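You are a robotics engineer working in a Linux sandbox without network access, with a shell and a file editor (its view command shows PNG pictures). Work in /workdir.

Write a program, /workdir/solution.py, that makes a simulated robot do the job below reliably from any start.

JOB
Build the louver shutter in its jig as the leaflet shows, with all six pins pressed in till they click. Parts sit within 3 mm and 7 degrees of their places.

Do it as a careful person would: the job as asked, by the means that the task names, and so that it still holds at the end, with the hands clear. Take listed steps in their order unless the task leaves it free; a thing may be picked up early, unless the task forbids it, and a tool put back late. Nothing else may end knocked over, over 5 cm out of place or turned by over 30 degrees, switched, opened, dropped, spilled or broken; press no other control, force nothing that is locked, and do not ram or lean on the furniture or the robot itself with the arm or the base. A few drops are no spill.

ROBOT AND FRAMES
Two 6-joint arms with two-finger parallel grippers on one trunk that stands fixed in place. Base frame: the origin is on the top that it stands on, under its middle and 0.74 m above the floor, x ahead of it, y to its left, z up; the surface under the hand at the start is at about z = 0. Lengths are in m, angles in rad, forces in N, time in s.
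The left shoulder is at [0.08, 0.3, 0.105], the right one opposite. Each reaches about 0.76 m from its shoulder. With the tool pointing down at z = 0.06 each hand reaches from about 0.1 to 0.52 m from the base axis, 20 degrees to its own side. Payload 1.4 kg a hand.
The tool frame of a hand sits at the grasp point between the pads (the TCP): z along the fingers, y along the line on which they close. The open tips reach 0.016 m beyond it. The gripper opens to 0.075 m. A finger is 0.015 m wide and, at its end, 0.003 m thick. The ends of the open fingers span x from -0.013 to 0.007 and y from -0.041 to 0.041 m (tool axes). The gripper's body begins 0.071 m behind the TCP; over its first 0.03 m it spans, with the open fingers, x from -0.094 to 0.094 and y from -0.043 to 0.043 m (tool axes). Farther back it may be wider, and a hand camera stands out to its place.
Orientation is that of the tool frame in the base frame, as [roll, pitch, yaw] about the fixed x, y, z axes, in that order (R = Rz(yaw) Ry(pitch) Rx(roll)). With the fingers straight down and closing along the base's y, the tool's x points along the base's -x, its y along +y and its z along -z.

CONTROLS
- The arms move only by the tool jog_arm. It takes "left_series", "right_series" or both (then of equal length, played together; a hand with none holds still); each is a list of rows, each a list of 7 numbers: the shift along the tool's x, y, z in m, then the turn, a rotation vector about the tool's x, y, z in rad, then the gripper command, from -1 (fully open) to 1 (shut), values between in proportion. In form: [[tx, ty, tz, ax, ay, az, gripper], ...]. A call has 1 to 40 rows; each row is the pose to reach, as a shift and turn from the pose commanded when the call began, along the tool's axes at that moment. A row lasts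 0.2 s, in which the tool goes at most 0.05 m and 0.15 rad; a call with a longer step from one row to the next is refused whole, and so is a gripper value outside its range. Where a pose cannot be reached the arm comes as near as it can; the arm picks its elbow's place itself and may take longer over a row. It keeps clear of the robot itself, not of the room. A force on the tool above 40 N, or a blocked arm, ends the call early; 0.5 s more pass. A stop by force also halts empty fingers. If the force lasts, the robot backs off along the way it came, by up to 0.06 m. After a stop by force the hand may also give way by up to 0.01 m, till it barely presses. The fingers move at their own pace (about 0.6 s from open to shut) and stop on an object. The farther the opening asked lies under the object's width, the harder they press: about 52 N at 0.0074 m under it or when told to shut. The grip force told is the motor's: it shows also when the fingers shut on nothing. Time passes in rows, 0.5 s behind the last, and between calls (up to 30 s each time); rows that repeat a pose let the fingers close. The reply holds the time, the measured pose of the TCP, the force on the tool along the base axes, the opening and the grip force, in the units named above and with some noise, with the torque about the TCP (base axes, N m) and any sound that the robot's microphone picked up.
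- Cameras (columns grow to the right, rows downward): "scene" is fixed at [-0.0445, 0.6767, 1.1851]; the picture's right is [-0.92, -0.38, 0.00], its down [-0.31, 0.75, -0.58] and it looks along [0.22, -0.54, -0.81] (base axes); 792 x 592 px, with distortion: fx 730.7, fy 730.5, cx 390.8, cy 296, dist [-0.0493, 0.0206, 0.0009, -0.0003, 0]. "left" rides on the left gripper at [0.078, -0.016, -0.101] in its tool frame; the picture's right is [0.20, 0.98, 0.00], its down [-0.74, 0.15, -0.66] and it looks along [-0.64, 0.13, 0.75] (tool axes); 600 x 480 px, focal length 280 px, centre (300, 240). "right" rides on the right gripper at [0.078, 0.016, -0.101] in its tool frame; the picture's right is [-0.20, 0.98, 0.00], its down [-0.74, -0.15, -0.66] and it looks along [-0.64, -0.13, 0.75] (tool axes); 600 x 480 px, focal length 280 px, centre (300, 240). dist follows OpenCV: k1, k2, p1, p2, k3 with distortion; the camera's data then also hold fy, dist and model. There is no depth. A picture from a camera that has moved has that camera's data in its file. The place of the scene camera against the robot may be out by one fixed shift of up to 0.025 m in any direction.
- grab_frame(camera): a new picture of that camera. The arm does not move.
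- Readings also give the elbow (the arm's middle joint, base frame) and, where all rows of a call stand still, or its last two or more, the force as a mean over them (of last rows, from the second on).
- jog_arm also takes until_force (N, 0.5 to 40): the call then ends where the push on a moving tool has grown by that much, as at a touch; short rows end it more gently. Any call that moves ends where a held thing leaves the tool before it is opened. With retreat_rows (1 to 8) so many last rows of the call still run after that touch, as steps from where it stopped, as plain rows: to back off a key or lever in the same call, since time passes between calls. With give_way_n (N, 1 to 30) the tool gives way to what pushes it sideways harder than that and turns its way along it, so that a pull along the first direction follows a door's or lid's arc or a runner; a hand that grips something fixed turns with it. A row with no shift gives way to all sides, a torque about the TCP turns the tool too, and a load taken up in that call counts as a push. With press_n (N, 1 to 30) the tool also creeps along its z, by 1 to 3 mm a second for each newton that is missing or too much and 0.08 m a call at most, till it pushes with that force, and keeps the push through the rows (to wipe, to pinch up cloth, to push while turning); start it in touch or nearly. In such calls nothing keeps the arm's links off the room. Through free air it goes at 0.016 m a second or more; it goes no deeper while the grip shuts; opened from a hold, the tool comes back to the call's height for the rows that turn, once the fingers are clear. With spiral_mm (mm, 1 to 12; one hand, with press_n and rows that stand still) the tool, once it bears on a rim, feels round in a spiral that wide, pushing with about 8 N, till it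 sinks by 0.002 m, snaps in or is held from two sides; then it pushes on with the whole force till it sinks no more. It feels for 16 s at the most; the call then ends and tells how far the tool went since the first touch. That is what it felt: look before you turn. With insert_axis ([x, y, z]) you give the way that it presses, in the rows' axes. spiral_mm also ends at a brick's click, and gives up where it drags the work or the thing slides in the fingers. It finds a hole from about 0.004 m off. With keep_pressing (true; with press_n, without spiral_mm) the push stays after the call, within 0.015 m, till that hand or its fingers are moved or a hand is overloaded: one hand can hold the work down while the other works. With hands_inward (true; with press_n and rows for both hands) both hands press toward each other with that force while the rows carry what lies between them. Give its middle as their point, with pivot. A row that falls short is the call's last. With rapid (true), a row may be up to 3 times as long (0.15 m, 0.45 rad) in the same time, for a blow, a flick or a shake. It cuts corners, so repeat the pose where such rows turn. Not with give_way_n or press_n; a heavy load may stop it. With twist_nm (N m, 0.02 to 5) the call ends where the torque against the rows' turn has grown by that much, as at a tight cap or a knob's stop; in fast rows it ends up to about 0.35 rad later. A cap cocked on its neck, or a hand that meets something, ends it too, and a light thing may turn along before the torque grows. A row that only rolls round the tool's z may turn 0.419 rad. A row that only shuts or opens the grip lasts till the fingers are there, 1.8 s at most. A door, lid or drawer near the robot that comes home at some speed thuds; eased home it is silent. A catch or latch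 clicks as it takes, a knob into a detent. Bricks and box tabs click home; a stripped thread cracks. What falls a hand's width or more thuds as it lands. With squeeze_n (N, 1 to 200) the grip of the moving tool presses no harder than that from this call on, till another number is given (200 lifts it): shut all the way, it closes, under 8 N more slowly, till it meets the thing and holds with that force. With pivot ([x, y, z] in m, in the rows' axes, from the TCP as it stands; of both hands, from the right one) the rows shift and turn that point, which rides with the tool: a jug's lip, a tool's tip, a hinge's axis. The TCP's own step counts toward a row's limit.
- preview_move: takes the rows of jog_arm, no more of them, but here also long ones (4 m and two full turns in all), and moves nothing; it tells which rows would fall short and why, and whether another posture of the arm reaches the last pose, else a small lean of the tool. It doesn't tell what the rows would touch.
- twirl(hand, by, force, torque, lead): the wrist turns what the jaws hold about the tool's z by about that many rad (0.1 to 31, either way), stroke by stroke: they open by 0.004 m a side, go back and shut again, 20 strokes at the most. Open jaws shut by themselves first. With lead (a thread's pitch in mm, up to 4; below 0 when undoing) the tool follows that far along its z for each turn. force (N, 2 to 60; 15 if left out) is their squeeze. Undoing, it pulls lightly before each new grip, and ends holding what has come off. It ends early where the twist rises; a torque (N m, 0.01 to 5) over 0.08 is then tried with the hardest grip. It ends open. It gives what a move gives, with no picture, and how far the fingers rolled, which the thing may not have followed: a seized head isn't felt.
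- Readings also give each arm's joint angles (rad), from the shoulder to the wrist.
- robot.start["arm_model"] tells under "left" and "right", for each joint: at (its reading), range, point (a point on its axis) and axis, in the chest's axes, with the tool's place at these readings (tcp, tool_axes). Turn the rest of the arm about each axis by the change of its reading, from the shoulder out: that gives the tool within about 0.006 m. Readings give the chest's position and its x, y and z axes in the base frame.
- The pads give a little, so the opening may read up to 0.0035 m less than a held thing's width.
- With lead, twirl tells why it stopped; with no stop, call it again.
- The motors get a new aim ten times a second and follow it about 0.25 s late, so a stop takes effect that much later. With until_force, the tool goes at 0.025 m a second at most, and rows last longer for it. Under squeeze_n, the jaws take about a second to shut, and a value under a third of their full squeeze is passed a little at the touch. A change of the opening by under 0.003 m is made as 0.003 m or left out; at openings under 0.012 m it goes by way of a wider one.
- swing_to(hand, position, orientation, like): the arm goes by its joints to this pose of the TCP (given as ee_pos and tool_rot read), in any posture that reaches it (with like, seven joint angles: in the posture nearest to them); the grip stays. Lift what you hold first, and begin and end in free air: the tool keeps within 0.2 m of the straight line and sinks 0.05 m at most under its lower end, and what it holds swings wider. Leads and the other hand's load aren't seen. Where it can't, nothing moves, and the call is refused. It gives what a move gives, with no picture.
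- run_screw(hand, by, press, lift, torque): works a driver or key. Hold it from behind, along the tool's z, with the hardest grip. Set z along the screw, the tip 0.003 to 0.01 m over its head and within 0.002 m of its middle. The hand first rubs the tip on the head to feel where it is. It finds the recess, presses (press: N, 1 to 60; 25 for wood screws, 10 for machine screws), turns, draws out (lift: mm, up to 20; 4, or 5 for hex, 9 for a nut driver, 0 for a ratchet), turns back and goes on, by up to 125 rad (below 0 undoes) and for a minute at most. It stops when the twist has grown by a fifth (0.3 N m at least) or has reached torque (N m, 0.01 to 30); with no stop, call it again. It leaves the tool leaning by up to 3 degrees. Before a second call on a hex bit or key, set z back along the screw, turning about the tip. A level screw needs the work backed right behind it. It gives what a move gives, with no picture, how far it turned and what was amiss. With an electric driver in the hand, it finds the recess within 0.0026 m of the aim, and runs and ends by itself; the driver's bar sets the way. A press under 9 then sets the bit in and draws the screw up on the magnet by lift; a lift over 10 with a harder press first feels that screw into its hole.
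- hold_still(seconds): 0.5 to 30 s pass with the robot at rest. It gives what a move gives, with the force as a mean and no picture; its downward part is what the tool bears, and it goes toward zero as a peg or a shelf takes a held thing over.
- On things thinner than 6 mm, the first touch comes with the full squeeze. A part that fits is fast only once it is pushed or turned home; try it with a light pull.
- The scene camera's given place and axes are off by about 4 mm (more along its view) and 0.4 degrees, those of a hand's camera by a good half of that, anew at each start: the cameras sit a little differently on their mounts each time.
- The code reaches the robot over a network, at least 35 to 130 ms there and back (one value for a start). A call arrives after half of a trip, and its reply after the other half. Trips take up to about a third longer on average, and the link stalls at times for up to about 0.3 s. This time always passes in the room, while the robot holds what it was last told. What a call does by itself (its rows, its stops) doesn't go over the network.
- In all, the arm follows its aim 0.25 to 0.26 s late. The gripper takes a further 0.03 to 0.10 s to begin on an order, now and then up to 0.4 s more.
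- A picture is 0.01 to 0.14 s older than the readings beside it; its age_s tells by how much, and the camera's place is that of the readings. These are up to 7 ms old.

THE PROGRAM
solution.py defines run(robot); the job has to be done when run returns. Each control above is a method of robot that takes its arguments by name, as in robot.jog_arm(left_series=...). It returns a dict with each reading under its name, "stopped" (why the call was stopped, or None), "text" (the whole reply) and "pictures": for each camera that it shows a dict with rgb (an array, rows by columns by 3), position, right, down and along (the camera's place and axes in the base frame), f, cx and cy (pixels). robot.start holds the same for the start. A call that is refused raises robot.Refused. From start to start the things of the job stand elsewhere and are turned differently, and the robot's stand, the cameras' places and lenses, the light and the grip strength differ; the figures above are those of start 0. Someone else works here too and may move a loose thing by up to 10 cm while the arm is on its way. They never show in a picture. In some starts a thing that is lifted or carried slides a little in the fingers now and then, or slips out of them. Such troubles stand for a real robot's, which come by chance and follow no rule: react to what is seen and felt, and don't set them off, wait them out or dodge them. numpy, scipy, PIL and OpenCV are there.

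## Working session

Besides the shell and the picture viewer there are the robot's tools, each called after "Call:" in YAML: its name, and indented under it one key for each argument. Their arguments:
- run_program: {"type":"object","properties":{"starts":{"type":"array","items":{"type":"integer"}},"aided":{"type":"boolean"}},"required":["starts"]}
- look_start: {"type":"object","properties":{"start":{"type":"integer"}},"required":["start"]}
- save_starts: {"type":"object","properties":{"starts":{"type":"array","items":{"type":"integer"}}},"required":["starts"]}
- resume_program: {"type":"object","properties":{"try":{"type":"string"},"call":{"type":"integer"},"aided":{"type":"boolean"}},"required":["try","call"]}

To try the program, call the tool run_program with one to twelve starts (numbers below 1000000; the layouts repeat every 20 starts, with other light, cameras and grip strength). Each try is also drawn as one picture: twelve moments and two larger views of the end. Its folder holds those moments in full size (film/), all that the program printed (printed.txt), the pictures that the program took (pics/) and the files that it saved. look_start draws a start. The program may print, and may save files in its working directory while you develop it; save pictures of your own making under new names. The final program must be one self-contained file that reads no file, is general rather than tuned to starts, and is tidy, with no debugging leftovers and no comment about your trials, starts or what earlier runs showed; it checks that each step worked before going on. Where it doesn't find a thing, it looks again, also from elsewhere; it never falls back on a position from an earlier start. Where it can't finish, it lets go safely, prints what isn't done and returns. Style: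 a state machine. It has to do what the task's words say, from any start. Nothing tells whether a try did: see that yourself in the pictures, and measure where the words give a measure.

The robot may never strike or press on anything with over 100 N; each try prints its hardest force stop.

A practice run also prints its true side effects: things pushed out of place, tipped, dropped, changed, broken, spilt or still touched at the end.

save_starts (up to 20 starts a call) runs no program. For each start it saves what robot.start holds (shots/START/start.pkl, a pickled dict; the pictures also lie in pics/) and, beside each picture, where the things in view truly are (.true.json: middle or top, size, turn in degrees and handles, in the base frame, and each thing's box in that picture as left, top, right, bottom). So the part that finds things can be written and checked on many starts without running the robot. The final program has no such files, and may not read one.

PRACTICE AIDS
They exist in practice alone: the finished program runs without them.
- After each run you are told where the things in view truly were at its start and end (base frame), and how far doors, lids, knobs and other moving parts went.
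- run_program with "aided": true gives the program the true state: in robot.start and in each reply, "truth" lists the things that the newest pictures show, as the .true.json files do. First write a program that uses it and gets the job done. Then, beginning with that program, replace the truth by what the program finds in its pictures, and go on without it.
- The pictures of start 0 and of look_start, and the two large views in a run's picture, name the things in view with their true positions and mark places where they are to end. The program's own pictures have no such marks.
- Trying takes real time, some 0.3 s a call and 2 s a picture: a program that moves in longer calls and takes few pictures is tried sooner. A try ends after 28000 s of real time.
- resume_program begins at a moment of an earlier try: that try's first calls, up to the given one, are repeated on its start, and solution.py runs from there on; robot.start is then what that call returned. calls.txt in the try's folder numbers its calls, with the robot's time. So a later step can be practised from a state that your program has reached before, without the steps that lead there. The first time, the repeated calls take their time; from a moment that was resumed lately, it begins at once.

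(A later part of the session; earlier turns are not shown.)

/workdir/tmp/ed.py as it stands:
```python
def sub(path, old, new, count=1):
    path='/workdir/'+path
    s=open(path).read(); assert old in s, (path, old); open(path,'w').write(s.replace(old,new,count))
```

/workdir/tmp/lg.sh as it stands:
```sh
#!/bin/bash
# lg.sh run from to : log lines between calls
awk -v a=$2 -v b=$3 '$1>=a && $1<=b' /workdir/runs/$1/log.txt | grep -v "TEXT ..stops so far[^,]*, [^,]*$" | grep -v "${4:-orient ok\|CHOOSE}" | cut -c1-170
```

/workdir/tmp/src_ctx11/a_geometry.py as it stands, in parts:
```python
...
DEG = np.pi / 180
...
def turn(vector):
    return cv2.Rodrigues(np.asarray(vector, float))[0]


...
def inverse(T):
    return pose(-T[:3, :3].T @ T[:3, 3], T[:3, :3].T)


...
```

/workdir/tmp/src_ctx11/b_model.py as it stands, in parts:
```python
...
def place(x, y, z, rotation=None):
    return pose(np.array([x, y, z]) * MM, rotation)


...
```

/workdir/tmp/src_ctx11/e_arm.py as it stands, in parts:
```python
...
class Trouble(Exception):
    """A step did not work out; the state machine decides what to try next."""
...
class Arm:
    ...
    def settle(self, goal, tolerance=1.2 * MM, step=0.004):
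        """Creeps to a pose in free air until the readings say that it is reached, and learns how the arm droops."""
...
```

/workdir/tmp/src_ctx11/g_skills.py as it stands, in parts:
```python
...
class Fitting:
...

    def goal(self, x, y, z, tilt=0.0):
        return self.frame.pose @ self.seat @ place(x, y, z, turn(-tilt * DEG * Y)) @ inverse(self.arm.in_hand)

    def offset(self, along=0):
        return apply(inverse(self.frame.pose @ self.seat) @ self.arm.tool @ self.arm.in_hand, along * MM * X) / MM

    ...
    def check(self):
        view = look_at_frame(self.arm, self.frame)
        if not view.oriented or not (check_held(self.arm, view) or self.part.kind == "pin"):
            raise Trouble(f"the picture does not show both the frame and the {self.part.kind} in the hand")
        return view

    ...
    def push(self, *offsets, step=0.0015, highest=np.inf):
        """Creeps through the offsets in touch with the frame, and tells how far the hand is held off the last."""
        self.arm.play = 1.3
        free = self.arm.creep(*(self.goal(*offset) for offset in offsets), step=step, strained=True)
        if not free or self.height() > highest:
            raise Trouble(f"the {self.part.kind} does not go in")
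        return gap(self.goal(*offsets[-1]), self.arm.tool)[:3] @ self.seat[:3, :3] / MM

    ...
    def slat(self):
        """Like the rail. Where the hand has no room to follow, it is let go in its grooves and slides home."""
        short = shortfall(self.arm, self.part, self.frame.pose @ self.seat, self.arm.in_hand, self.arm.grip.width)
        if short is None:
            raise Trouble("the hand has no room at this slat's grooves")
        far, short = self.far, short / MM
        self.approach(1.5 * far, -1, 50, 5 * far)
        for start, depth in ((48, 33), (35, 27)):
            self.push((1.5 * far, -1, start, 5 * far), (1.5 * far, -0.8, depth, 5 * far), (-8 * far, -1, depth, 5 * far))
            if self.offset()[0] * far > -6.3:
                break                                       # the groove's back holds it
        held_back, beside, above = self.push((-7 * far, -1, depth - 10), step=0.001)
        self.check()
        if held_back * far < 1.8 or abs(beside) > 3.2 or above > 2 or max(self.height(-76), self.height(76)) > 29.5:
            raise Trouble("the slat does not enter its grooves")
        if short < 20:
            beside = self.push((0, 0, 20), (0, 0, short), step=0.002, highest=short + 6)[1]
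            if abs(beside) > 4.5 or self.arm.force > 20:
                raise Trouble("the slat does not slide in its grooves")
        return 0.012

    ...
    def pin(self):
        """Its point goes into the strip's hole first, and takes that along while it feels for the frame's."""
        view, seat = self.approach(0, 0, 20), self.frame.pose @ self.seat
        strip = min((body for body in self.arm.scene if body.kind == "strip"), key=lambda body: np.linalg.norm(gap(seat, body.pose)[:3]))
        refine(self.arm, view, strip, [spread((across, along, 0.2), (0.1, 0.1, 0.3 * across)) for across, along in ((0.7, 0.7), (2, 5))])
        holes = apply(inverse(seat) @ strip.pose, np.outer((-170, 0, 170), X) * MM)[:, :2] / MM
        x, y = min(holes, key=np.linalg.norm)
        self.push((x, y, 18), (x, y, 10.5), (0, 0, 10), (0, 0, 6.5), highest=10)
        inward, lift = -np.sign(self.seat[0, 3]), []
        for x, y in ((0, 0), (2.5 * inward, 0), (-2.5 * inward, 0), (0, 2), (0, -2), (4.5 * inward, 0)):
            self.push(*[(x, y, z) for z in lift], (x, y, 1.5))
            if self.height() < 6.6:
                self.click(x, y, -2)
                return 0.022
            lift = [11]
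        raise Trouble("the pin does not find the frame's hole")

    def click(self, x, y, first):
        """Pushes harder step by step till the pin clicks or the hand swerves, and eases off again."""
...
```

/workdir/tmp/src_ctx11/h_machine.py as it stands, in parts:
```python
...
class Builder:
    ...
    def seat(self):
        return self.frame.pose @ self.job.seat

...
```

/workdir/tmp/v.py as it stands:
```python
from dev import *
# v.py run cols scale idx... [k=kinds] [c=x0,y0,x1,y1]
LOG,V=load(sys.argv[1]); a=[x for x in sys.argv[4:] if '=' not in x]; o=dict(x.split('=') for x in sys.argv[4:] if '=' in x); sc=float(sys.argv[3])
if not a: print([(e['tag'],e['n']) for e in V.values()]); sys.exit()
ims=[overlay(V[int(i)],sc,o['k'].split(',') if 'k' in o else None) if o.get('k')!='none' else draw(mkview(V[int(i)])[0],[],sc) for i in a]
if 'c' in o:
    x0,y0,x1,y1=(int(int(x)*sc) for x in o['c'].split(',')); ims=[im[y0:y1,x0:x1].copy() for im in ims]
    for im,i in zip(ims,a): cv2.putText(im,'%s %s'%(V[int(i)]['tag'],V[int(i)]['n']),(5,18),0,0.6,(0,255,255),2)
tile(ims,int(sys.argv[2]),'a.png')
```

```bash
cd /workdir/tmp; export OMP_NUM_THREADS=1; python - <<'E'
from ed import sub
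sub('src/g_skills.py','''    def goal(self, x, y, z, tilt=0.0):
        return self.frame.pose @ self.seat @ place(x, y, z, turn(-tilt * DEG * Y)) @ inverse(self.arm.in_hand)
''','''    def goal(self, x, y, z, tilt=0.0, swing=0.0):
        return self.frame.pose @ self.seat @ place(x, y, z, turn((swing * Z - tilt * Y) * DEG)) @ inverse(self.arm.in_hand)
''')
sub('src/g_skills.py','''        for start, depth in ((48, 33), (35, 27)):
            self.push((1.5 * far, -1, start, 5 * far), (1.5 * far, -0.8, depth, 5 * far), (-8 * far, -1, depth, 5 * far))
            if self.offset()[0] * far > -6.3:
                break                                       # the groove's back holds it
        held_back, beside, above = self.push((-7 * far, -1, depth - 10), step=0.001)
        self.check()
        if held_back * far < 1.8 or abs(beside) > 3.2 or above > 2 or max(self.height(-76), self.height(76)) > 29.5:
            raise Trouble("the slat does not enter its grooves")
''','''        for lead, start, depth in ((1.5, 48, 33), (1.5, 35, 27), (6, 50, 30)):
            self.push((lead * far, -1, start, 5 * far), (lead * far, -0.8, depth, 5 * far), (-8 * far, -1, depth, 5 * far))
            if self.offset()[0] * far > -6.3:
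                break                                       # the groove's back holds it
        astray = np.clip(self.offset(76 * far)[1] + 0.2, 0, 3)                  # the far end must not catch on its groove's lip
        y, swing = -1 - astray / 2, -astray * far / 152 / DEG
        held_back, _, above = self.push((-7 * far, y, depth, 5 * far, swing), (-7 * far, y, depth - 10, 0, swing), step=0.001)
        self.check()
        _, beside, height = np.abs([self.offset(-76), self.offset(76)]).max(0)
        if held_back * far < 1.8 or above > 2 or beside > 2.4 or height > 29.5:
            raise Trouble("the slat does not enter its grooves")
''')
E
./lg.sh 027_start52 420 460;  ./lg.sh 027_start52 580 616; ./lg.sh 027_start41 470 500
```

```text
420       pin at [61.5 177.7 139.5] ok 34 0.74 12 / 33 0.75 12 [-0.1 -0.4 -0.6 0.0 -0.1 -0.0]
421    l hand_over<hand_over miss [-0.1 0.4 0.4 -0.3 0.0 0.0] F [-1.1 0.2 -0.1] 0.0234
425 ROUTE t=1145 cpu=108 pin 2 
426 FIT t=1151 cpu=108 pin 2 
428       pin held ok 38 0.67 18 / 42 0.81 25 [0.3 -0.3 0.9 0.0 -0.8 -0.0]
429    l settle<approach<pin<fit<fit< miss [-2.0 0.4 -0.6 -0.1 0.3 0.1] F [-1.7 5.2 -2.3] 0.0136
430    l settle<approach<pin<fit<fit< miss [-0.7 -0.1 0.1 -0.2 0.1 -0.0] F [0.3 -3.0 1.5] 0.0136
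431       pin held ok 36 0.63 10 / 43 0.80 20 [-0.0 -0.1 0.0 0.0 -0.1 -0.0]
431       strip at [-84.8 3.5 45.5] ok 56 0.72 25 / 58 0.76 42 [0.2 3.7 -0.0 -0.0 0.0 -0.1]
432    l push<pin<fit<fit miss [-1.6 -0.6 6.6 -0.7 0.2 -0.1] F [-2.0 7.4 7.2] 0.0136
433 RECOVER t=1173 cpu=109 pin 2 the pin does not go in
435 ROUTE t=1175 cpu=109 pin 2 
435 FIT t=1175 cpu=109 pin 2 
437       pin held ok 43 0.77 24 / 45 0.82 29 [0.1 -0.1 -0.1 0.1 -0.7 -0.0]
438    l settle<approach<pin<fit<fit< miss [-1.5 1.5 -4.0 0.4 0.3 0.0] F [2.7 -6.0 2.0] 0.0133
439    l settle<approach<pin<fit<fit< miss [-0.1 1.6 -3.2 0.4 0.1 0.1] F [-0.2 0.6 -1.4] 0.0133
440    l settle<approach<pin<fit<fit< miss [-1.1 1.4 -3.0 0.4 0.2 -0.1] F [1.7 -5.7 1.8] 0.0133
441    l settle<approach<pin<fit<fit< miss [-1.1 1.5 -2.1 0.4 0.2 -0.1] F [1.1 -6.3 1.3] 0.0133
442       pin held ok 44 0.83 28 / 43 0.90 26 [0.1 -0.1 -0.0 0.1 -0.0 -0.1]
442       strip at [-84.2 2.9 45.5] ok 47 0.69 21 / 55 0.81 33 [0.2 -0.0 0.0 -0.0 -0.0 0.0]
443    l push<pin<fit<fit miss [-0.6 1.0 7.0 -0.2 0.1 0.1] F [0.6 0.3 10.6] 0.0133
444 RECOVER t=1197 cpu=109 pin 2 the pin does not go in
446 ROUTE t=1198 cpu=109 pin 2 
446 FIT t=1198 cpu=109 pin 2 
448       pin held ok 52 0.96 42 / 52 0.96 42 [0.1 -0.1 -0.3 0.1 -0.8 -0.1]
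449    l settle<approach<pin<fit<fit< miss [-0.2 1.4 -3.3 0.4 0.1 0.2] F [0.3 0.2 -2.5] 0.0133
450    l settle<approach<pin<fit<fit< miss [-0.4 -0.5 0.0 -0.1 0.1 -0.1] F [-2.1 3.5 -1.8] 0.0133
451       pin held ok 50 0.93 36 / 50 0.93 34 [0.2 -0.0 -0.0 0.1 0.0 -0.1]
451       strip at [-84.4 2.7 45.6] ok 48 0.62 31 / 55 0.71 38 [-0.2 -0.6 0.0 -0.0 0.0 -0.0]
452    l push<pin<fit<fit miss [-0.4 0.5 0.9 0.4 0.0 -0.1] F [-0.3 -2.3 3.9] 0.0136
453    l push<pin<fit<fit miss [0.5 0.5 4.0 -0.0 -0.1 -0.1] F [1.1 -3.2 7.3] 0.0136
454    l click<pin<fit<fit miss [-0.6 0.8 6.0 -0.6 -0.1 -0.1] F [0.2 -2.2 9.9] 0.0136
455    l click<pin<fit<fit miss [-0.4 0.7 8.0 -0.3 -0.0 -0.1] F [0.3 -0.4 11.6] 0.0136
456    l click<pin<fit<fit miss [-0.9 0.4 9.1 -0.3 -0.1 -0.1] F [-2.0 7.7 8.4] 0.0136
457    TEXT ['heard: snap']
457    l click<pin<fit<fit miss [-0.1 0.5 9.3 -0.6 -0.0 -0.1] F [-2.9 8.7 9.1] 0.0136
460 CHECK t=1238 cpu=110 pin 2 
460 FETCH t=1238 cpu=110 pin 3 
460   plan right shank -0.00 [59.8 -444.5 19.5] [-0.00 -0.00 -1.00]
580    l settle<hand_over<hand_over<r miss [0.4 0.7 -0.3 0.0 0.1 0.4] F [0.1 2.8 -0.4] 0.0245
581       pin at [-38.1 91.9 98.9] ok 36 0.75 15 / 35 0.73 15 [0.9 0.5 0.1 -0.0 -0.0 0.0]
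582    l hand_over<hand_over miss [0.2 0.2 0.3 -0.2 -0.2 0.2] F [0.0 -0.1 0.8] 0.0245
586 ROUTE t=1589 cpu=141 pin 6 
587 FIT t=1594 cpu=141 pin 6 
589       pin held ok 40 0.91 28 / 40 0.91 29 [-0.8 -0.0 -0.4 -0.0 -0.4 0.0]
590    l settle<approach<pin<fit<fit< miss [0.1 -1.7 0.7 -0.3 -0.1 -0.3] F [-2.5 4.2 -1.3] 0.0136
591    l settle<approach<pin<fit<fit< miss [0.4 1.4 -0.9 -0.0 0.1 0.1] F [1.1 -1.5 0.4] 0.0136
592    l settle<approach<pin<fit<fit< miss [-0.3 0.7 0.2 -0.0 0.1 -0.2] F [0.2 -1.9 1.9] 0.0136
593       pin held ok 35 0.80 16 / 33 0.77 12 [-0.0 -0.1 -0.0 -0.0 -0.1 0.0]
593       strip at [-84.1 2.4 45.5] ok 70 0.65 34 / 70 0.66 37 [0.6 -0.6 0.0 0.0 -0.0 -0.1]
594    l push<pin<fit<fit miss [-1.5 2.6 7.7 0.1 -0.1 -0.1] F [-0.9 3.7 15.4] 0.0136
595 RECOVER t=1615 cpu=142 pin 6 the pin does not go in
597 ROUTE t=1617 cpu=142 pin 6 
597 FIT t=1617 cpu=142 pin 6 
599       pin held ok 38 0.86 27 / 38 0.86 25 [0.2 -0.0 -0.2 -0.1 -0.3 0.0]
600    l settle<approach<pin<fit<fit< miss [-0.1 -0.2 0.7 -0.1 -0.1 0.1] F [-1.7 3.6 -1.7] 0.0136
601       pin held ok 37 0.84 19 / 39 0.91 22 [-0.1 -0.0 -0.1 -0.0 -0.1 0.0]
601       strip at [-84.3 2.5 45.4] ok 72 0.68 35 / 71 0.66 37 [-0.1 -0.1 -0.0 0.0 0.0 -0.0]
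602    l push<pin<fit<fit miss [-1.3 3.2 7.9 0.2 -0.0 -0.0] F [0.7 -0.6 18.0] 0.0136
603 RECOVER t=1630 cpu=142 pin 6 the pin does not go in
605 ROUTE t=1632 cpu=142 pin 6 
605 FIT t=1632 cpu=142 pin 6 
607       pin held ok 38 0.86 25 / 38 0.86 25 [0.2 -0.0 -0.2 -0.1 -0.3 0.0]
608    l settle<approach<pin<fit<fit< miss [-0.8 0.3 -0.6 0.1 0.2 0.1] F [-1.0 1.7 -2.0] 0.0136
609       pin held ok 42 0.95 28 / 43 1.00 28 [-0.0 -0.1 -0.0 -0.1 -0.1 0.0]
609       strip at [-84.1 2.2 45.4] ok 71 0.66 39 / 72 0.67 41 [0.1 -0.3 -0.0 0.0 0.0 0.1]
610    l push<pin<fit<fit miss [-0.1 0.5 0.8 -0.1 -0.0 -0.0] F [0.4 -2.2 4.4] 0.0136
611    l push<pin<fit<fit miss [-0.6 0.1 3.9 -0.1 0.1 -0.1] F [-0.6 1.1 6.1] 0.0136
612    TEXT ['heard: snap']
612    l click<pin<fit<fit miss [-0.5 0.3 3.4 -0.2 0.1 -0.0] F [-0.1 -0.7 8.8] 0.0136
615 CHECK t=1654 cpu=143 pin 6 
615 FINISH t=1654 cpu=143 pin 6 
470    l hand_over<hand_over miss [-0.5 1.5 -0.6 0.3 -0.0 0.2] F [0.5 2.9 -0.6] 0.0223
474 ROUTE t=1260 cpu=97 pin 3 
475 FIT t=1263 cpu=97 pin 3 
477    l check<approach<pin<fit<fit<r orient FAILED 40 0.85 [0.0 0.0 0.0 0.0 0.0 0.0]
477       pin held ok 25 0.74 15 / 25 0.71 16 [-0.1 0.1 -0.7 -0.0 -0.1 0.0]
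478    l settle<approach<pin<fit<fit< miss [-0.5 -0.0 0.1 -0.0 0.2 -0.0] F [0.5 0.7 -0.3] 0.0133
479       pin held ok 29 0.85 19 / 31 0.91 22 [0.1 0.0 -0.1 -0.0 -0.1 0.0]
479       strip at [82.2 0.3 44.7] ok 136 0.85 100 / 149 0.89 124 [-0.6 2.2 -0.0 0.0 -0.0 0.0]
480    l push<pin<fit<fit miss [-4.0 1.0 7.1 -0.1 0.4 0.0] F [-1.5 1.1 14.9] 0.0133
481 RECOVER t=1280 cpu=98 pin 3 the pin does not go in
483 ROUTE t=1282 cpu=98 pin 3 
483 FIT t=1282 cpu=98 pin 3 
485    l check<approach<pin<fit<fit<r orient FAILED 37 1.00 [0.0 0.0 0.0 0.0 0.0 0.0]
485       pin held ok 28 0.82 20 / 28 0.82 20 [-0.0 -0.1 -0.1 0.0 0.2 -0.0]
486    l settle<approach<pin<fit<fit< miss [-1.6 0.4 0.9 0.0 0.0 -0.2] F [-2.7 0.8 -1.5] 0.0133
487    l settle<approach<pin<fit<fit< miss [-1.1 0.1 0.2 -0.1 -0.1 -0.2] F [1.1 0.1 0.6] 0.0133
488    l settle<approach<pin<fit<fit< miss [0.2 -0.2 0.5 0.0 0.0 -0.2] F [-1.9 1.0 -1.0] 0.0133
489    l check<approach<pin<fit<fit<r orient FAILED 36 0.97 [0.0 0.0 0.0 0.0 0.0 0.0]
489       pin held ok 28 0.82 20 / 29 0.88 23 [0.1 0.0 -0.1 -0.0 -0.1 0.0]
489       strip at [82.8 -0.2 44.8] ok 132 0.98 145 / 132 0.98 145 [0.7 -0.4 0.1 0.0 -0.0 -0.1]
490    l push<pin<fit<fit miss [-1.5 0.2 0.4 -0.1 0.3 0.2] F [-0.7 0.5 3.0] 0.0134
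491    l push<pin<fit<fit miss [-1.6 -0.3 2.7 0.1 0.0 -0.0] F [-2.9 1.0 9.3] 0.0134
492    TEXT ['heard: snap']
492    l click<pin<fit<fit miss [-0.9 0.6 2.6 0.2 0.3 0.1] F [-4.2 0.9 4.9] 0.0134
495 CHECK t=1310 cpu=98 pin 3 
495 FETCH t=1310 cpu=99 pin 4 
495   plan right shank 0.82 [-31.8 -466.0 7.4] [0.15 0.04 -0.99]
498       pin at [-32.3 -464.8 7.4] [-0.97 -0.26 0.02] [-0.5 1.2 0.0 -0.1 0.2 1.1]
499    r settle<pick_up<fetch miss [0.1 0.5 -0.3 0.2 0.2 -0.4] F [2.6 -0.7 0.3] 0.0146
500       pin at [-32.2 -464.9 7.6] [-0.97 -0.26 0.01] [0.1 -0.1 0.2 0.2 -0.4 -0.3]
```

```bash
cd /workdir/tmp; export OMP_NUM_THREADS=1; python - <<'E'
from ed import sub
sub('src/g_skills.py','''        x, y = min(holes, key=np.linalg.norm)
        self.push((x, y, 18), (x, y, 10.5), (0, 0, 10), (0, 0, 6.5), highest=10)
        inward, lift = -np.sign(self.seat[0, 3]), []
        for x, y in ((0, 0), (2.5 * inward, 0), (-2.5 * inward, 0), (0, 2), (0, -2), (4.5 * inward, 0)):
            self.push(*[(x, y, z) for z in lift], (x, y, 1.5))
            if self.height() < 6.6:
                self.click(x, y, -2)
                return 0.022
            lift = [11]
        raise Trouble("the pin does not find the frame's hole")
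''','''        hole = min(holes, key=np.linalg.norm)
        if np.linalg.norm(hole) > 1:
            self.arm.settle(self.goal(*hole, 19))
        self.peck(hole, 19, 9, 12.2)
        self.push((0, 0, 9), (0, 0, 6.5), highest=10)
        self.click(*self.peck((0, 0), 11, 1.5, 6.6), -2)
        return 0.022

    def peck(self, middle, high, low, inside):
        """Sets the pin's point down at and round a spot till it sinks in; tells where it did."""
        inward, lift = -np.sign(self.seat[0, 3]), []
        for x, y in np.add(middle, ((0, 0), (2.5 * inward, 0), (-2.5 * inward, 0), (0, 2), (0, -2), (4.5 * inward, 0))):
            self.push(*[(x, y, z) for z in lift], (x, y, low))
            if self.height() < inside:
                return x, y
            lift = [high]
        raise Trouble("the pin does not find its hole")
''')
E
./lg.sh 027_start44 393 406; echo ...; ./lg.sh 027_start44 462 482;  echo ...; ./lg.sh 027_start44 512 565
```

```text
393    r press<press orient FAILED 39 0.68 [0.0 0.0 0.0 0.0 0.0 0.0]
394    r settle<press<press miss [-0.3 0.3 -0.9 -0.1 -0.0 -0.1] F [-2.1 -0.7 -1.7] 0.0
395    r click<press<press miss [-2.7 -1.8 2.5 -0.2 0.4 -0.2] F [-3.7 -2.8 4.8] 0.0
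396    TEXT ['heard: snap']
396    r click<press<press miss [-3.4 -1.3 3.5 -0.2 0.3 -0.1] F [1.4 0.9 8.7] 0.0
398 CHECK t=1080 cpu=65 pin 1 
398 FETCH t=1080 cpu=66 pin 2 
398   plan right head 0.17 [247.8 -449.4 7.5] [0.33 0.09 -0.94]
400       pin at [236.6 -444.9 19.3] [0.99 0.16 -0.04] [-11.1 4.6 11.8 -0.5 2.0 -5.9]
400 RECOVER t=1085 cpu=71 pin 2 the pin lies otherwise than planned for
403 FETCH t=1094 cpu=72 pin 2 
403   plan right shank 0.82 [55.1 -469.7 7.2] [0.14 0.08 -0.99]
405       pin at [54.5 -469.7 7.5] [-0.85 -0.52 0.01] [-0.6 0.0 0.3 -0.1 -0.0 1.3]
406    r settle<pick_up<fetch miss [-1.7 -0.8 0.1 -0.0 0.0 -0.4] F [-1.7 1.3 -1.4] 0.0141
...
463       pin held ok 26 0.90 23 / 26 0.90 23 [0.1 -0.1 0.2 0.0 -0.0 0.0]
464    l settle<approach<pin<fit<fit< miss [0.8 0.1 0.7 -0.0 -0.1 -0.0] F [-0.8 0.2 0.5] 0.0133
465       pin held ok 28 0.93 26 / 28 0.93 26 [0.0 -0.0 -0.0 0.0 -0.0 0.0]
465       strip at [84.5 0.5 44.5] ok 56 0.80 30 / 65 0.93 65 [0.4 2.2 -0.1 -0.0 -0.0 0.1]
466    l push<pin<fit<fit miss [0.2 0.5 1.2 -0.3 -0.2 0.1] F [-1.1 -0.4 2.3] 0.0133
467    l push<pin<fit<fit miss [0.3 0.9 3.6 -0.6 0.0 0.4] F [-0.1 0.7 8.4] 0.0133
468    TEXT ['heard: snap']
468    l click<pin<fit<fit miss [-0.3 -0.4 3.6 -0.5 -0.0 -0.1] F [0.1 0.9 7.9] 0.0133
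471 CHECK t=1283 cpu=89 pin 3 
471 FETCH t=1283 cpu=90 pin 4 
471   plan right shank 1.24 [166.0 -233.7 19.6] [0.32 -0.07 -0.95]
474 RECOVER t=1292 cpu=91 pin 4 a pin is not where it was
477 SEARCH t=1297 cpu=91 pin 4 
479   FOUND pin [184.1 -179.9 19.4] [44 -81 44] doubt 0.6
479 FETCH t=1303 cpu=98 pin 4 
479   plan right shank 0.75 [184.1 -179.9 19.4] [0.18 0.28 -0.94]
481       pin at [184.5 -180.3 19.5] [-0.57 -0.82 -0.00] [0.4 -0.4 0.1 0.5 -0.5 -1.3]
482    r settle<pick_up<fetch miss [-2.3 -0.6 -1.8 -0.2 0.5 0.0] F [0.9 0.5 0.2] 0.0204
...
515    r settle<move_aside<make_room< miss [-0.9 0.5 -0.2 0.2 0.2 0.2] F [1.7 -2.0 0.5] 0.0
516    r settle<move_aside<make_room< miss [0.2 -1.7 -0.0 -0.0 0.0 0.0] F [2.3 -1.5 0.6] 0.0
517    r settle<move_aside<make_room< miss [0.1 -1.4 0.4 -0.1 -0.1 0.0] F [-0.4 1.3 0.1] 0.0
518    r settle<move_aside<make_room< miss [-1.2 -0.1 -1.0 0.2 0.2 -0.1] F [-3.1 2.0 -0.7] 0.0
519    r move_aside<make_room miss [2.2 -1.2 1.2 -0.5 -0.1 0.0] F [0.3 -1.3 0.4] 0.0
522 RECOVER t=1431 cpu=109 pin 5 a pin is not where it was
524 SEARCH t=1434 cpu=109 pin 5 
526 SEARCH t=1437 cpu=112 pin 5 
528   FOUND pin [-15.8 -565.2 7.3] [19 -89 19] doubt 0.7
528 FETCH t=1443 cpu=120 pin 5 
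528   plan right shank 0.65 [-15.8 -565.2 7.3] [-0.24 -0.29 -0.93]
530       pin at [-16.2 -563.9 10.1] [-0.79 -0.43 -0.44] [-0.4 1.3 2.8 12.6 -22.3 4.3]
530 RECOVER t=1454 cpu=123 pin 5 the pin lies otherwise than planned for
533 FETCH t=1460 cpu=123 pin 5 
533   plan right shank 0.17 [-16.2 -563.9 10.1] [0.26 -0.37 -0.89]
535       pin at [-16.5 -564.3 7.4] [-0.95 -0.32 0.02] [-0.3 -0.5 -2.8 -12.0 24.3 -9.7]
535 RECOVER t=1463 cpu=125 pin 5 the pin lies otherwise than planned for
538 FETCH t=1470 cpu=128 pin 5 
538   plan right shank 0.65 [-16.5 -564.3 7.4] [-0.29 -0.27 -0.92]
540       pin at [-15.7 -564.6 7.3] [-0.94 -0.33 0.02] [0.9 -0.3 -0.1 -0.1 0.0 0.4]
541    r settle<pick_up<fetch miss [1.4 0.1 -0.4 -0.0 -0.1 -0.2] F [0.4 -1.1 -0.5] 0.0204
542    r settle<pick_up<fetch miss [0.9 1.0 0.1 -0.0 -0.0 0.2] F [0.4 -0.2 0.2] 0.0204
543    r settle<pick_up<fetch miss [0.0 0.1 0.1 0.1 -0.0 0.1] F [1.0 -1.5 0.0] 0.0204
544    r sight<confirm<pick_up<fetch< orient FAILED 29 1.00 [0.0 0.0 0.0 0.0 0.0 0.0]
544       pin at [-13.7 -559.8 7.5] [-0.94 -0.35 0.02] [2.0 4.8 0.2 -0.1 0.3 1.1]
545    r pick_up<fetch miss [0.1 0.5 -0.1 0.0 -0.1 -0.0] F [2.3 -0.4 -0.3] 0.0204
548 RECOVER t=1500 cpu=134 pin 5 the fingers do not have the pin as planned
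551 FETCH t=1503 cpu=136 pin 5 
551   plan right shank 0.99 [-13.7 -559.8 7.5] [-0.49 -0.18 -0.85]
553       pin at [-19.1 -565.1 7.6] [-0.83 -0.55 -0.00] [-5.5 -5.3 0.1 0.9 -1.4 13.3]
553 RECOVER t=1507 cpu=140 pin 5 the pin lies otherwise than planned for
556 FETCH t=1514 cpu=143 pin 5 
556   plan right shank 0.65 [-19.1 -565.1 7.6] [-0.19 -0.32 -0.93]
558       pin at [-20.2 -564.9 7.6] [-0.85 -0.53 0.01] [-1.0 0.1 -0.0 -0.6 0.7 -1.3]
559    r settle<pick_up<fetch miss [0.9 -0.3 0.1 0.0 -0.1 0.1] F [-3.2 1.8 -0.2] 0.0211
560    r sight<confirm<pick_up<fetch< orient FAILED 24 1.00 [0.0 0.0 0.0 0.0 0.0 0.0]
560    r sight<confirm<pick_up<fetch< orient FAILED 28 1.00 [0.0 0.0 0.0 0.0 0.0 0.0]
560       pin at [-19.5 -565.1 7.6] [-0.85 -0.53 0.02] [0.6 -0.2 0.0 -0.2 0.3 -0.1]
561    r pick_up<fetch miss [0.8 -0.2 -0.5 0.1 -0.0 0.0] F [2.4 -0.9 -1.3] 0.0211
564       pin held ok 44 0.80 30 / 54 0.95 46 [0.9 0.1 -0.8 -0.0 5.2 0.0]
564 ROUTE t=1539 cpu=150 pin 5 
564 HAND_OVER t=1539 cpu=151 pin 5 
564   plan end 0.37 [-77.9 3.1 119.0] [0.55 -0.57 -0.61]
```

```bash
cd /workdir/tmp; ./lg.sh 027_start41 499 516; echo ...; ./lg.sh 027_start41 583 612; echo; ./lg.sh 027_start57 604 630; echo; ./lg.sh 027_start43 488 510
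```

```text
499    r settle<pick_up<fetch miss [0.1 0.5 -0.3 0.2 0.2 -0.4] F [2.6 -0.7 0.3] 0.0146
500       pin at [-32.2 -464.9 7.6] [-0.97 -0.26 0.01] [0.1 -0.1 0.2 0.2 -0.4 -0.3]
501    r pick_up<fetch miss [-3.3 1.9 5.3 0.6 0.7 -0.5] F [-2.4 2.8 17.2] 0.0146
504 RECOVER t=1335 cpu=103 pin 4 the fingers do not have the pin as planned
507 FETCH t=1338 cpu=104 pin 4 
507   plan right shank 1.24 [214.3 -232.4 19.5] [0.30 -0.17 -0.94]
509       pin at [214.2 -232.4 19.6] [0.87 -0.49 -0.01] [-0.1 0.0 0.1 0.4 0.7 0.6]
510    r settle<pick_up<fetch miss [-0.2 -0.2 1.6 0.1 -0.2 -0.0] F [-1.0 -0.7 0.1] 0.014
511    r settle<pick_up<fetch miss [-0.4 0.2 0.6 -0.0 -0.1 0.1] F [2.6 0.8 1.6] 0.014
512       pin at [214.3 -232.4 19.6] [0.87 -0.50 -0.01] [0.1 -0.1 0.0 -0.0 -0.1 -0.5]
513    r pick_up<fetch miss [1.6 0.8 2.3 0.1 -0.3 0.1] F [-3.3 -0.3 -0.2] 0.014
516       pin held FAILED 7 0.54 0 / 10 0.67 2 [0.0 0.0 0.0 -0.0 0.0 0.0]
516       pin held FAILED 10 0.91 6 [0.0 0.0 0.0 -0.0 0.0 -0.0]
516 ROUTE t=1361 cpu=108 pin 4 
516 HAND_OVER t=1361 cpu=108 pin 4 
516   plan end 0.09 [-56.9 -35.1 119.6] [-0.23 -0.79 -0.57]
...
583    r settle<pick_up<fetch miss [0.8 0.8 -0.1 -0.2 -0.0 0.0] F [1.0 -1.4 0.7] 0.0235
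584    r settle<pick_up<fetch miss [0.5 -0.4 -0.0 0.1 0.1 0.1] F [-0.2 1.2 0.7] 0.0235
585       pin at [-32.5 -465.1 7.5] [-0.96 -0.28 -0.00] [-0.1 0.1 -0.0 -0.1 0.3 0.2]
586    r pick_up<fetch miss [-0.5 -1.0 -0.0 -0.1 -0.2 -0.3] F [-0.6 1.3 -0.4] 0.0235
589       pin held ok 49 0.72 30 / 48 0.75 32 [0.8 -0.1 0.2 0.0 0.5 -0.0]
589 ROUTE t=1565 cpu=130 pin 6 
589 HAND_OVER t=1565 cpu=131 pin 6 
589   plan shank 0.09 [-108.8 -21.9 102.9] [0.42 -0.64 -0.64]
591       pin held ok 53 0.82 38 / 61 0.94 56 [-0.5 0.1 -0.3 -0.0 5.8 0.0]
593       pin at [-106.5 -24.0 103.2] FAILED 25 0.60 2 / 25 0.60 8 [0.0 0.0 0.0 0.0 0.0 0.0]
594    l settle<hand_over<hand_over<r miss [1.1 0.8 -0.2 0.2 -0.1 0.4] F [-0.1 0.3 1.2] 0.0225
595    l settle<hand_over<hand_over<r miss [0.2 -0.4 -0.3 -0.2 0.1 0.3] F [-1.0 -1.2 0.2] 0.0225
596       pin at [-106.5 -24.0 103.2] FAILED 22 0.47 -7 / 29 0.60 4 [0.0 0.0 0.0 0.0 0.0 0.0]
597 RECOVER t=1592 cpu=132 pin 6 the left camera does not show the pin in the other hand
599 ROUTE t=1594 cpu=132 pin 6 
600 HAND_OVER t=1603 cpu=133 pin 6 
600   plan shank 0.17 [-92.8 17.1 102.9] [0.53 -0.40 -0.75]
602       pin held ok 60 0.94 55 / 61 0.95 57 [-0.0 0.1 -0.0 -0.0 0.0 0.1]
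604       pin at [-91.7 17.5 101.9] ok 28 0.61 6 / 40 0.87 17 [0.1 -1.6 0.4 -0.1 0.1 0.4]
605    l settle<hand_over<hand_over<r miss [-0.8 -0.8 -0.0 -0.0 0.0 -0.2] F [0.8 1.3 -1.6] 0.0225
606    l settle<hand_over<hand_over<r miss [-1.8 -0.1 -0.1 0.1 0.1 -0.4] F [0.1 -0.8 0.8] 0.0225
607    l settle<hand_over<hand_over<r miss [0.8 0.4 0.2 0.0 0.2 0.2] F [-0.6 0.0 -0.3] 0.0225
608       pin at [-90.1 17.9 101.5] ok 31 0.61 4 / 35 0.70 6 [1.4 -0.1 1.0 -0.0 0.0 0.1]
609    l hand_over<hand_over miss [-0.4 1.2 -0.7 0.3 -0.2 0.1] F [-0.2 -1.8 1.4] 0.0225

605 CHECK t=1657 cpu=133 pin 5 
605 FETCH t=1657 cpu=134 pin 6 
605   plan right head 1.07 [254.7 -322.6 7.4] [0.15 -0.29 -0.94]
607       pin at [254.1 -322.4 7.5] [0.42 -0.91 -0.02] [-0.6 0.2 0.2 -0.0 0.1 -0.9]
608    r settle<pick_up<fetch miss [-0.2 -0.4 0.4 -0.1 0.1 0.2] F [1.9 0.3 1.9] 0.0186
609       pin at [254.2 -322.5 7.4] [0.42 -0.91 -0.01] [0.1 -0.1 -0.1 -0.1 -0.0 -0.2]
610    r pick_up<fetch miss [-2.6 -1.3 7.7 -0.3 0.0 0.3] F [-1.6 0.5 11.5] 0.0186
613 RECOVER t=1680 cpu=138 pin 6 the fingers do not have the pin as planned
616 FETCH t=1684 cpu=139 pin 6 
616   plan right head 1.07 [254.2 -322.5 7.4] [0.14 -0.30 -0.94]
618       pin at [250.4 -330.5 7.3] [-0.10 -0.99 -0.01] [-3.8 -7.9 -0.1 0.0 -0.3 -30.9]
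618 RECOVER t=1686 cpu=142 pin 6 the pin lies otherwise than planned for
621 MAKE_ROOM t=1693 cpu=144 pin 6 
624    r settle<move_aside<make_room< miss [0.5 0.1 0.4 0.1 -0.0 -0.3] F [-4.4 1.6 -0.4] 0.0
625    r move_aside<make_room miss [0.8 -0.9 1.1 -0.2 -0.5 -0.0] F [1.8 0.3 0.4] 0.0
628       pin at [252.8 -330.6 7.3] [-0.08 -1.00 -0.03] [-3.6 0.5 -0.0 1.0 -0.2 1.5]
628 FETCH t=1714 cpu=146 pin 6 
628   plan right shank 1.29 [252.8 -330.6 7.3] [0.17 -0.16 -0.97]
630       pin at [252.5 -330.5 7.4] [-0.12 -0.99 -0.00] [-0.3 0.1 0.2 -1.7 0.6 -2.2]

488       pin held ok 34 0.72 13 / 36 0.80 25 [-0.6 0.1 -0.3 -0.1 -0.0 0.0]
488       strip at [-84.3 0.3 44.7] ok 61 0.82 53 / 59 0.80 52 [0.0 0.6 -0.1 -0.0 0.0 0.0]
489    TEXT ['head pan, tilt: [-0.023, 0.843]']
489    l push<pin<fit<fit miss [-0.8 0.0 0.5 -0.0 0.2 -0.1] F [0.4 0.2 0.3] 0.0137
490    TEXT ['head pan, tilt: [-0.023, 0.843]']
490    l push<pin<fit<fit miss [-0.4 0.8 2.2 -0.0 0.4 0.2] F [-2.2 -0.1 10.8] 0.0137
491    TEXT ['head pan, tilt: [-0.023, 0.843]', 'heard: snap']
491    l click<pin<fit<fit miss [-0.3 0.7 2.4 -0.2 0.2 0.3] F [-1.4 -1.2 9.4] 0.0137
492    TEXT ['head pan, tilt: [-0.023, 0.843]']
493    TEXT ['head pan, tilt: [-0.023, 0.843]']
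494    TEXT ['head pan, tilt: [-0.023, 0.843]']
494 CHECK t=1355 cpu=125 pin 4 
494 FETCH t=1355 cpu=127 pin 5 
494   plan right shank 0.75 [250.4 -313.0 7.5] [0.17 0.30 -0.94]
495    TEXT ['head pan, tilt: [-0.023, 0.843]']
496    TEXT ['head pan, tilt: [-0.023, 0.843]']
497 RECOVER t=1366 cpu=127 pin 5 a pin is not where it was
498    TEXT ['head pan, tilt: [-0.023, 0.843]']
499    TEXT ['head pan, tilt: [-0.023, 0.843]']
500    TEXT ['head pan, tilt: [-0.023, 0.843]']
500 FETCH t=1370 cpu=133 pin 5 
500   plan right shank 2.51 [250.7 -369.5 7.5] [-0.00 -0.18 -0.98]
501    TEXT ['head pan, tilt: [-0.023, 0.843]']
502       pin at [250.3 -369.2 7.5] [0.03 -1.00 -0.01] [-0.4 0.3 -0.0 1.4 -0.1 2.8]
502 RECOVER t=1383 cpu=134 pin 5 the pin lies otherwise than planned for
503    TEXT ['head pan, tilt: [-0.023, 0.843]']
504    TEXT ['head pan, tilt: [-0.023, 0.843]']
505    TEXT ['head pan, tilt: [-0.023, 0.843]']
505 MAKE_ROOM t=1388 cpu=141 pin 5 
506    TEXT ['head pan, tilt: [-0.023, 0.843]']
508    TEXT ['head pan, tilt: [-0.023, 0.843]']
508    r settle<move_aside<make_room< miss [0.4 -0.1 0.0 -0.1 0.0 -0.1] F [0.0 0.9 -0.1] 0.0
509    TEXT ['head pan, tilt: [-0.023, 0.843]']
509    r move_aside<make_room miss [2.5 -0.1 2.8 -0.0 -0.8 0.2] F [-7.5 -0.2 -1.0] 0.0
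510    TEXT ['head pan, tilt: [-0.023, 0.843]']
```

```bash
cd /workdir/tmp; export OMP_NUM_THREADS=1; ./lg.sh 027_start44 508 522; grep FOUND ../runs/027_start44/log.txt; rm -f a.png; python v.py 027_start44 2 1.2 514 522 528 544 k=pin; grep -c MAKE_ROOM ../runs/02[67]_*/log.txt | grep -v ":0"
```

```text
508    TEXT ['heard: snap']
508    l click<pin<fit<fit miss [-1.0 0.4 2.7 -0.1 0.2 0.2] F [1.2 -1.8 8.8] 0.0133
511 CHECK t=1397 cpu=104 pin 4 
511 MAKE_ROOM t=1397 cpu=107 pin 5 
515    r settle<move_aside<make_room< miss [-0.9 0.5 -0.2 0.2 0.2 0.2] F [1.7 -2.0 0.5] 0.0
516    r settle<move_aside<make_room< miss [0.2 -1.7 -0.0 -0.0 0.0 0.0] F [2.3 -1.5 0.6] 0.0
517    r settle<move_aside<make_room< miss [0.1 -1.4 0.4 -0.1 -0.1 0.0] F [-0.4 1.3 0.1] 0.0
518    r settle<move_aside<make_room< miss [-1.2 -0.1 -1.0 0.2 0.2 -0.1] F [-3.1 2.0 -0.7] 0.0
519    r move_aside<make_room miss [2.2 -1.2 1.2 -0.5 -0.1 0.0] F [0.3 -1.3 0.4] 0.0
522 RECOVER t=1431 cpu=109 pin 5 a pin is not where it was
344   FOUND pin [-8.0 -202.1 19.4] [-73 -67 -73] doubt 0.0
344   FOUND pin [166.0 -233.7 19.6] [122 -13 120] doubt 0.0
344   FOUND pin [216.3 -318.2 19.4] [92 -51 93] doubt 0.3
346   FOUND pin [55.0 -469.5 7.4] [25 -88 25] doubt 0.1
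346   FOUND pin [247.8 -449.4 7.5] [-119 -16 -119] doubt 0.5
348   FOUND pin [-58.9 -440.1 19.5] [8 -90 8] doubt 0.0
479   FOUND pin [184.1 -179.9 19.4] [44 -81 44] doubt 0.6
528   FOUND pin [-15.8 -565.2 7.3] [19 -89 19] doubt 0.7
../runs/026_start22/log.txt:2
../runs/026_start35/log.txt:1
../runs/026_start53/log.txt:1
../runs/027_start42/log.txt:1
../runs/027_start43/log.txt:2
../runs/027_start44/log.txt:2
../runs/027_start47/log.txt:3
../runs/027_start50/log.txt:1
../runs/027_start56/log.txt:1
../runs/027_start57/log.txt:1
```

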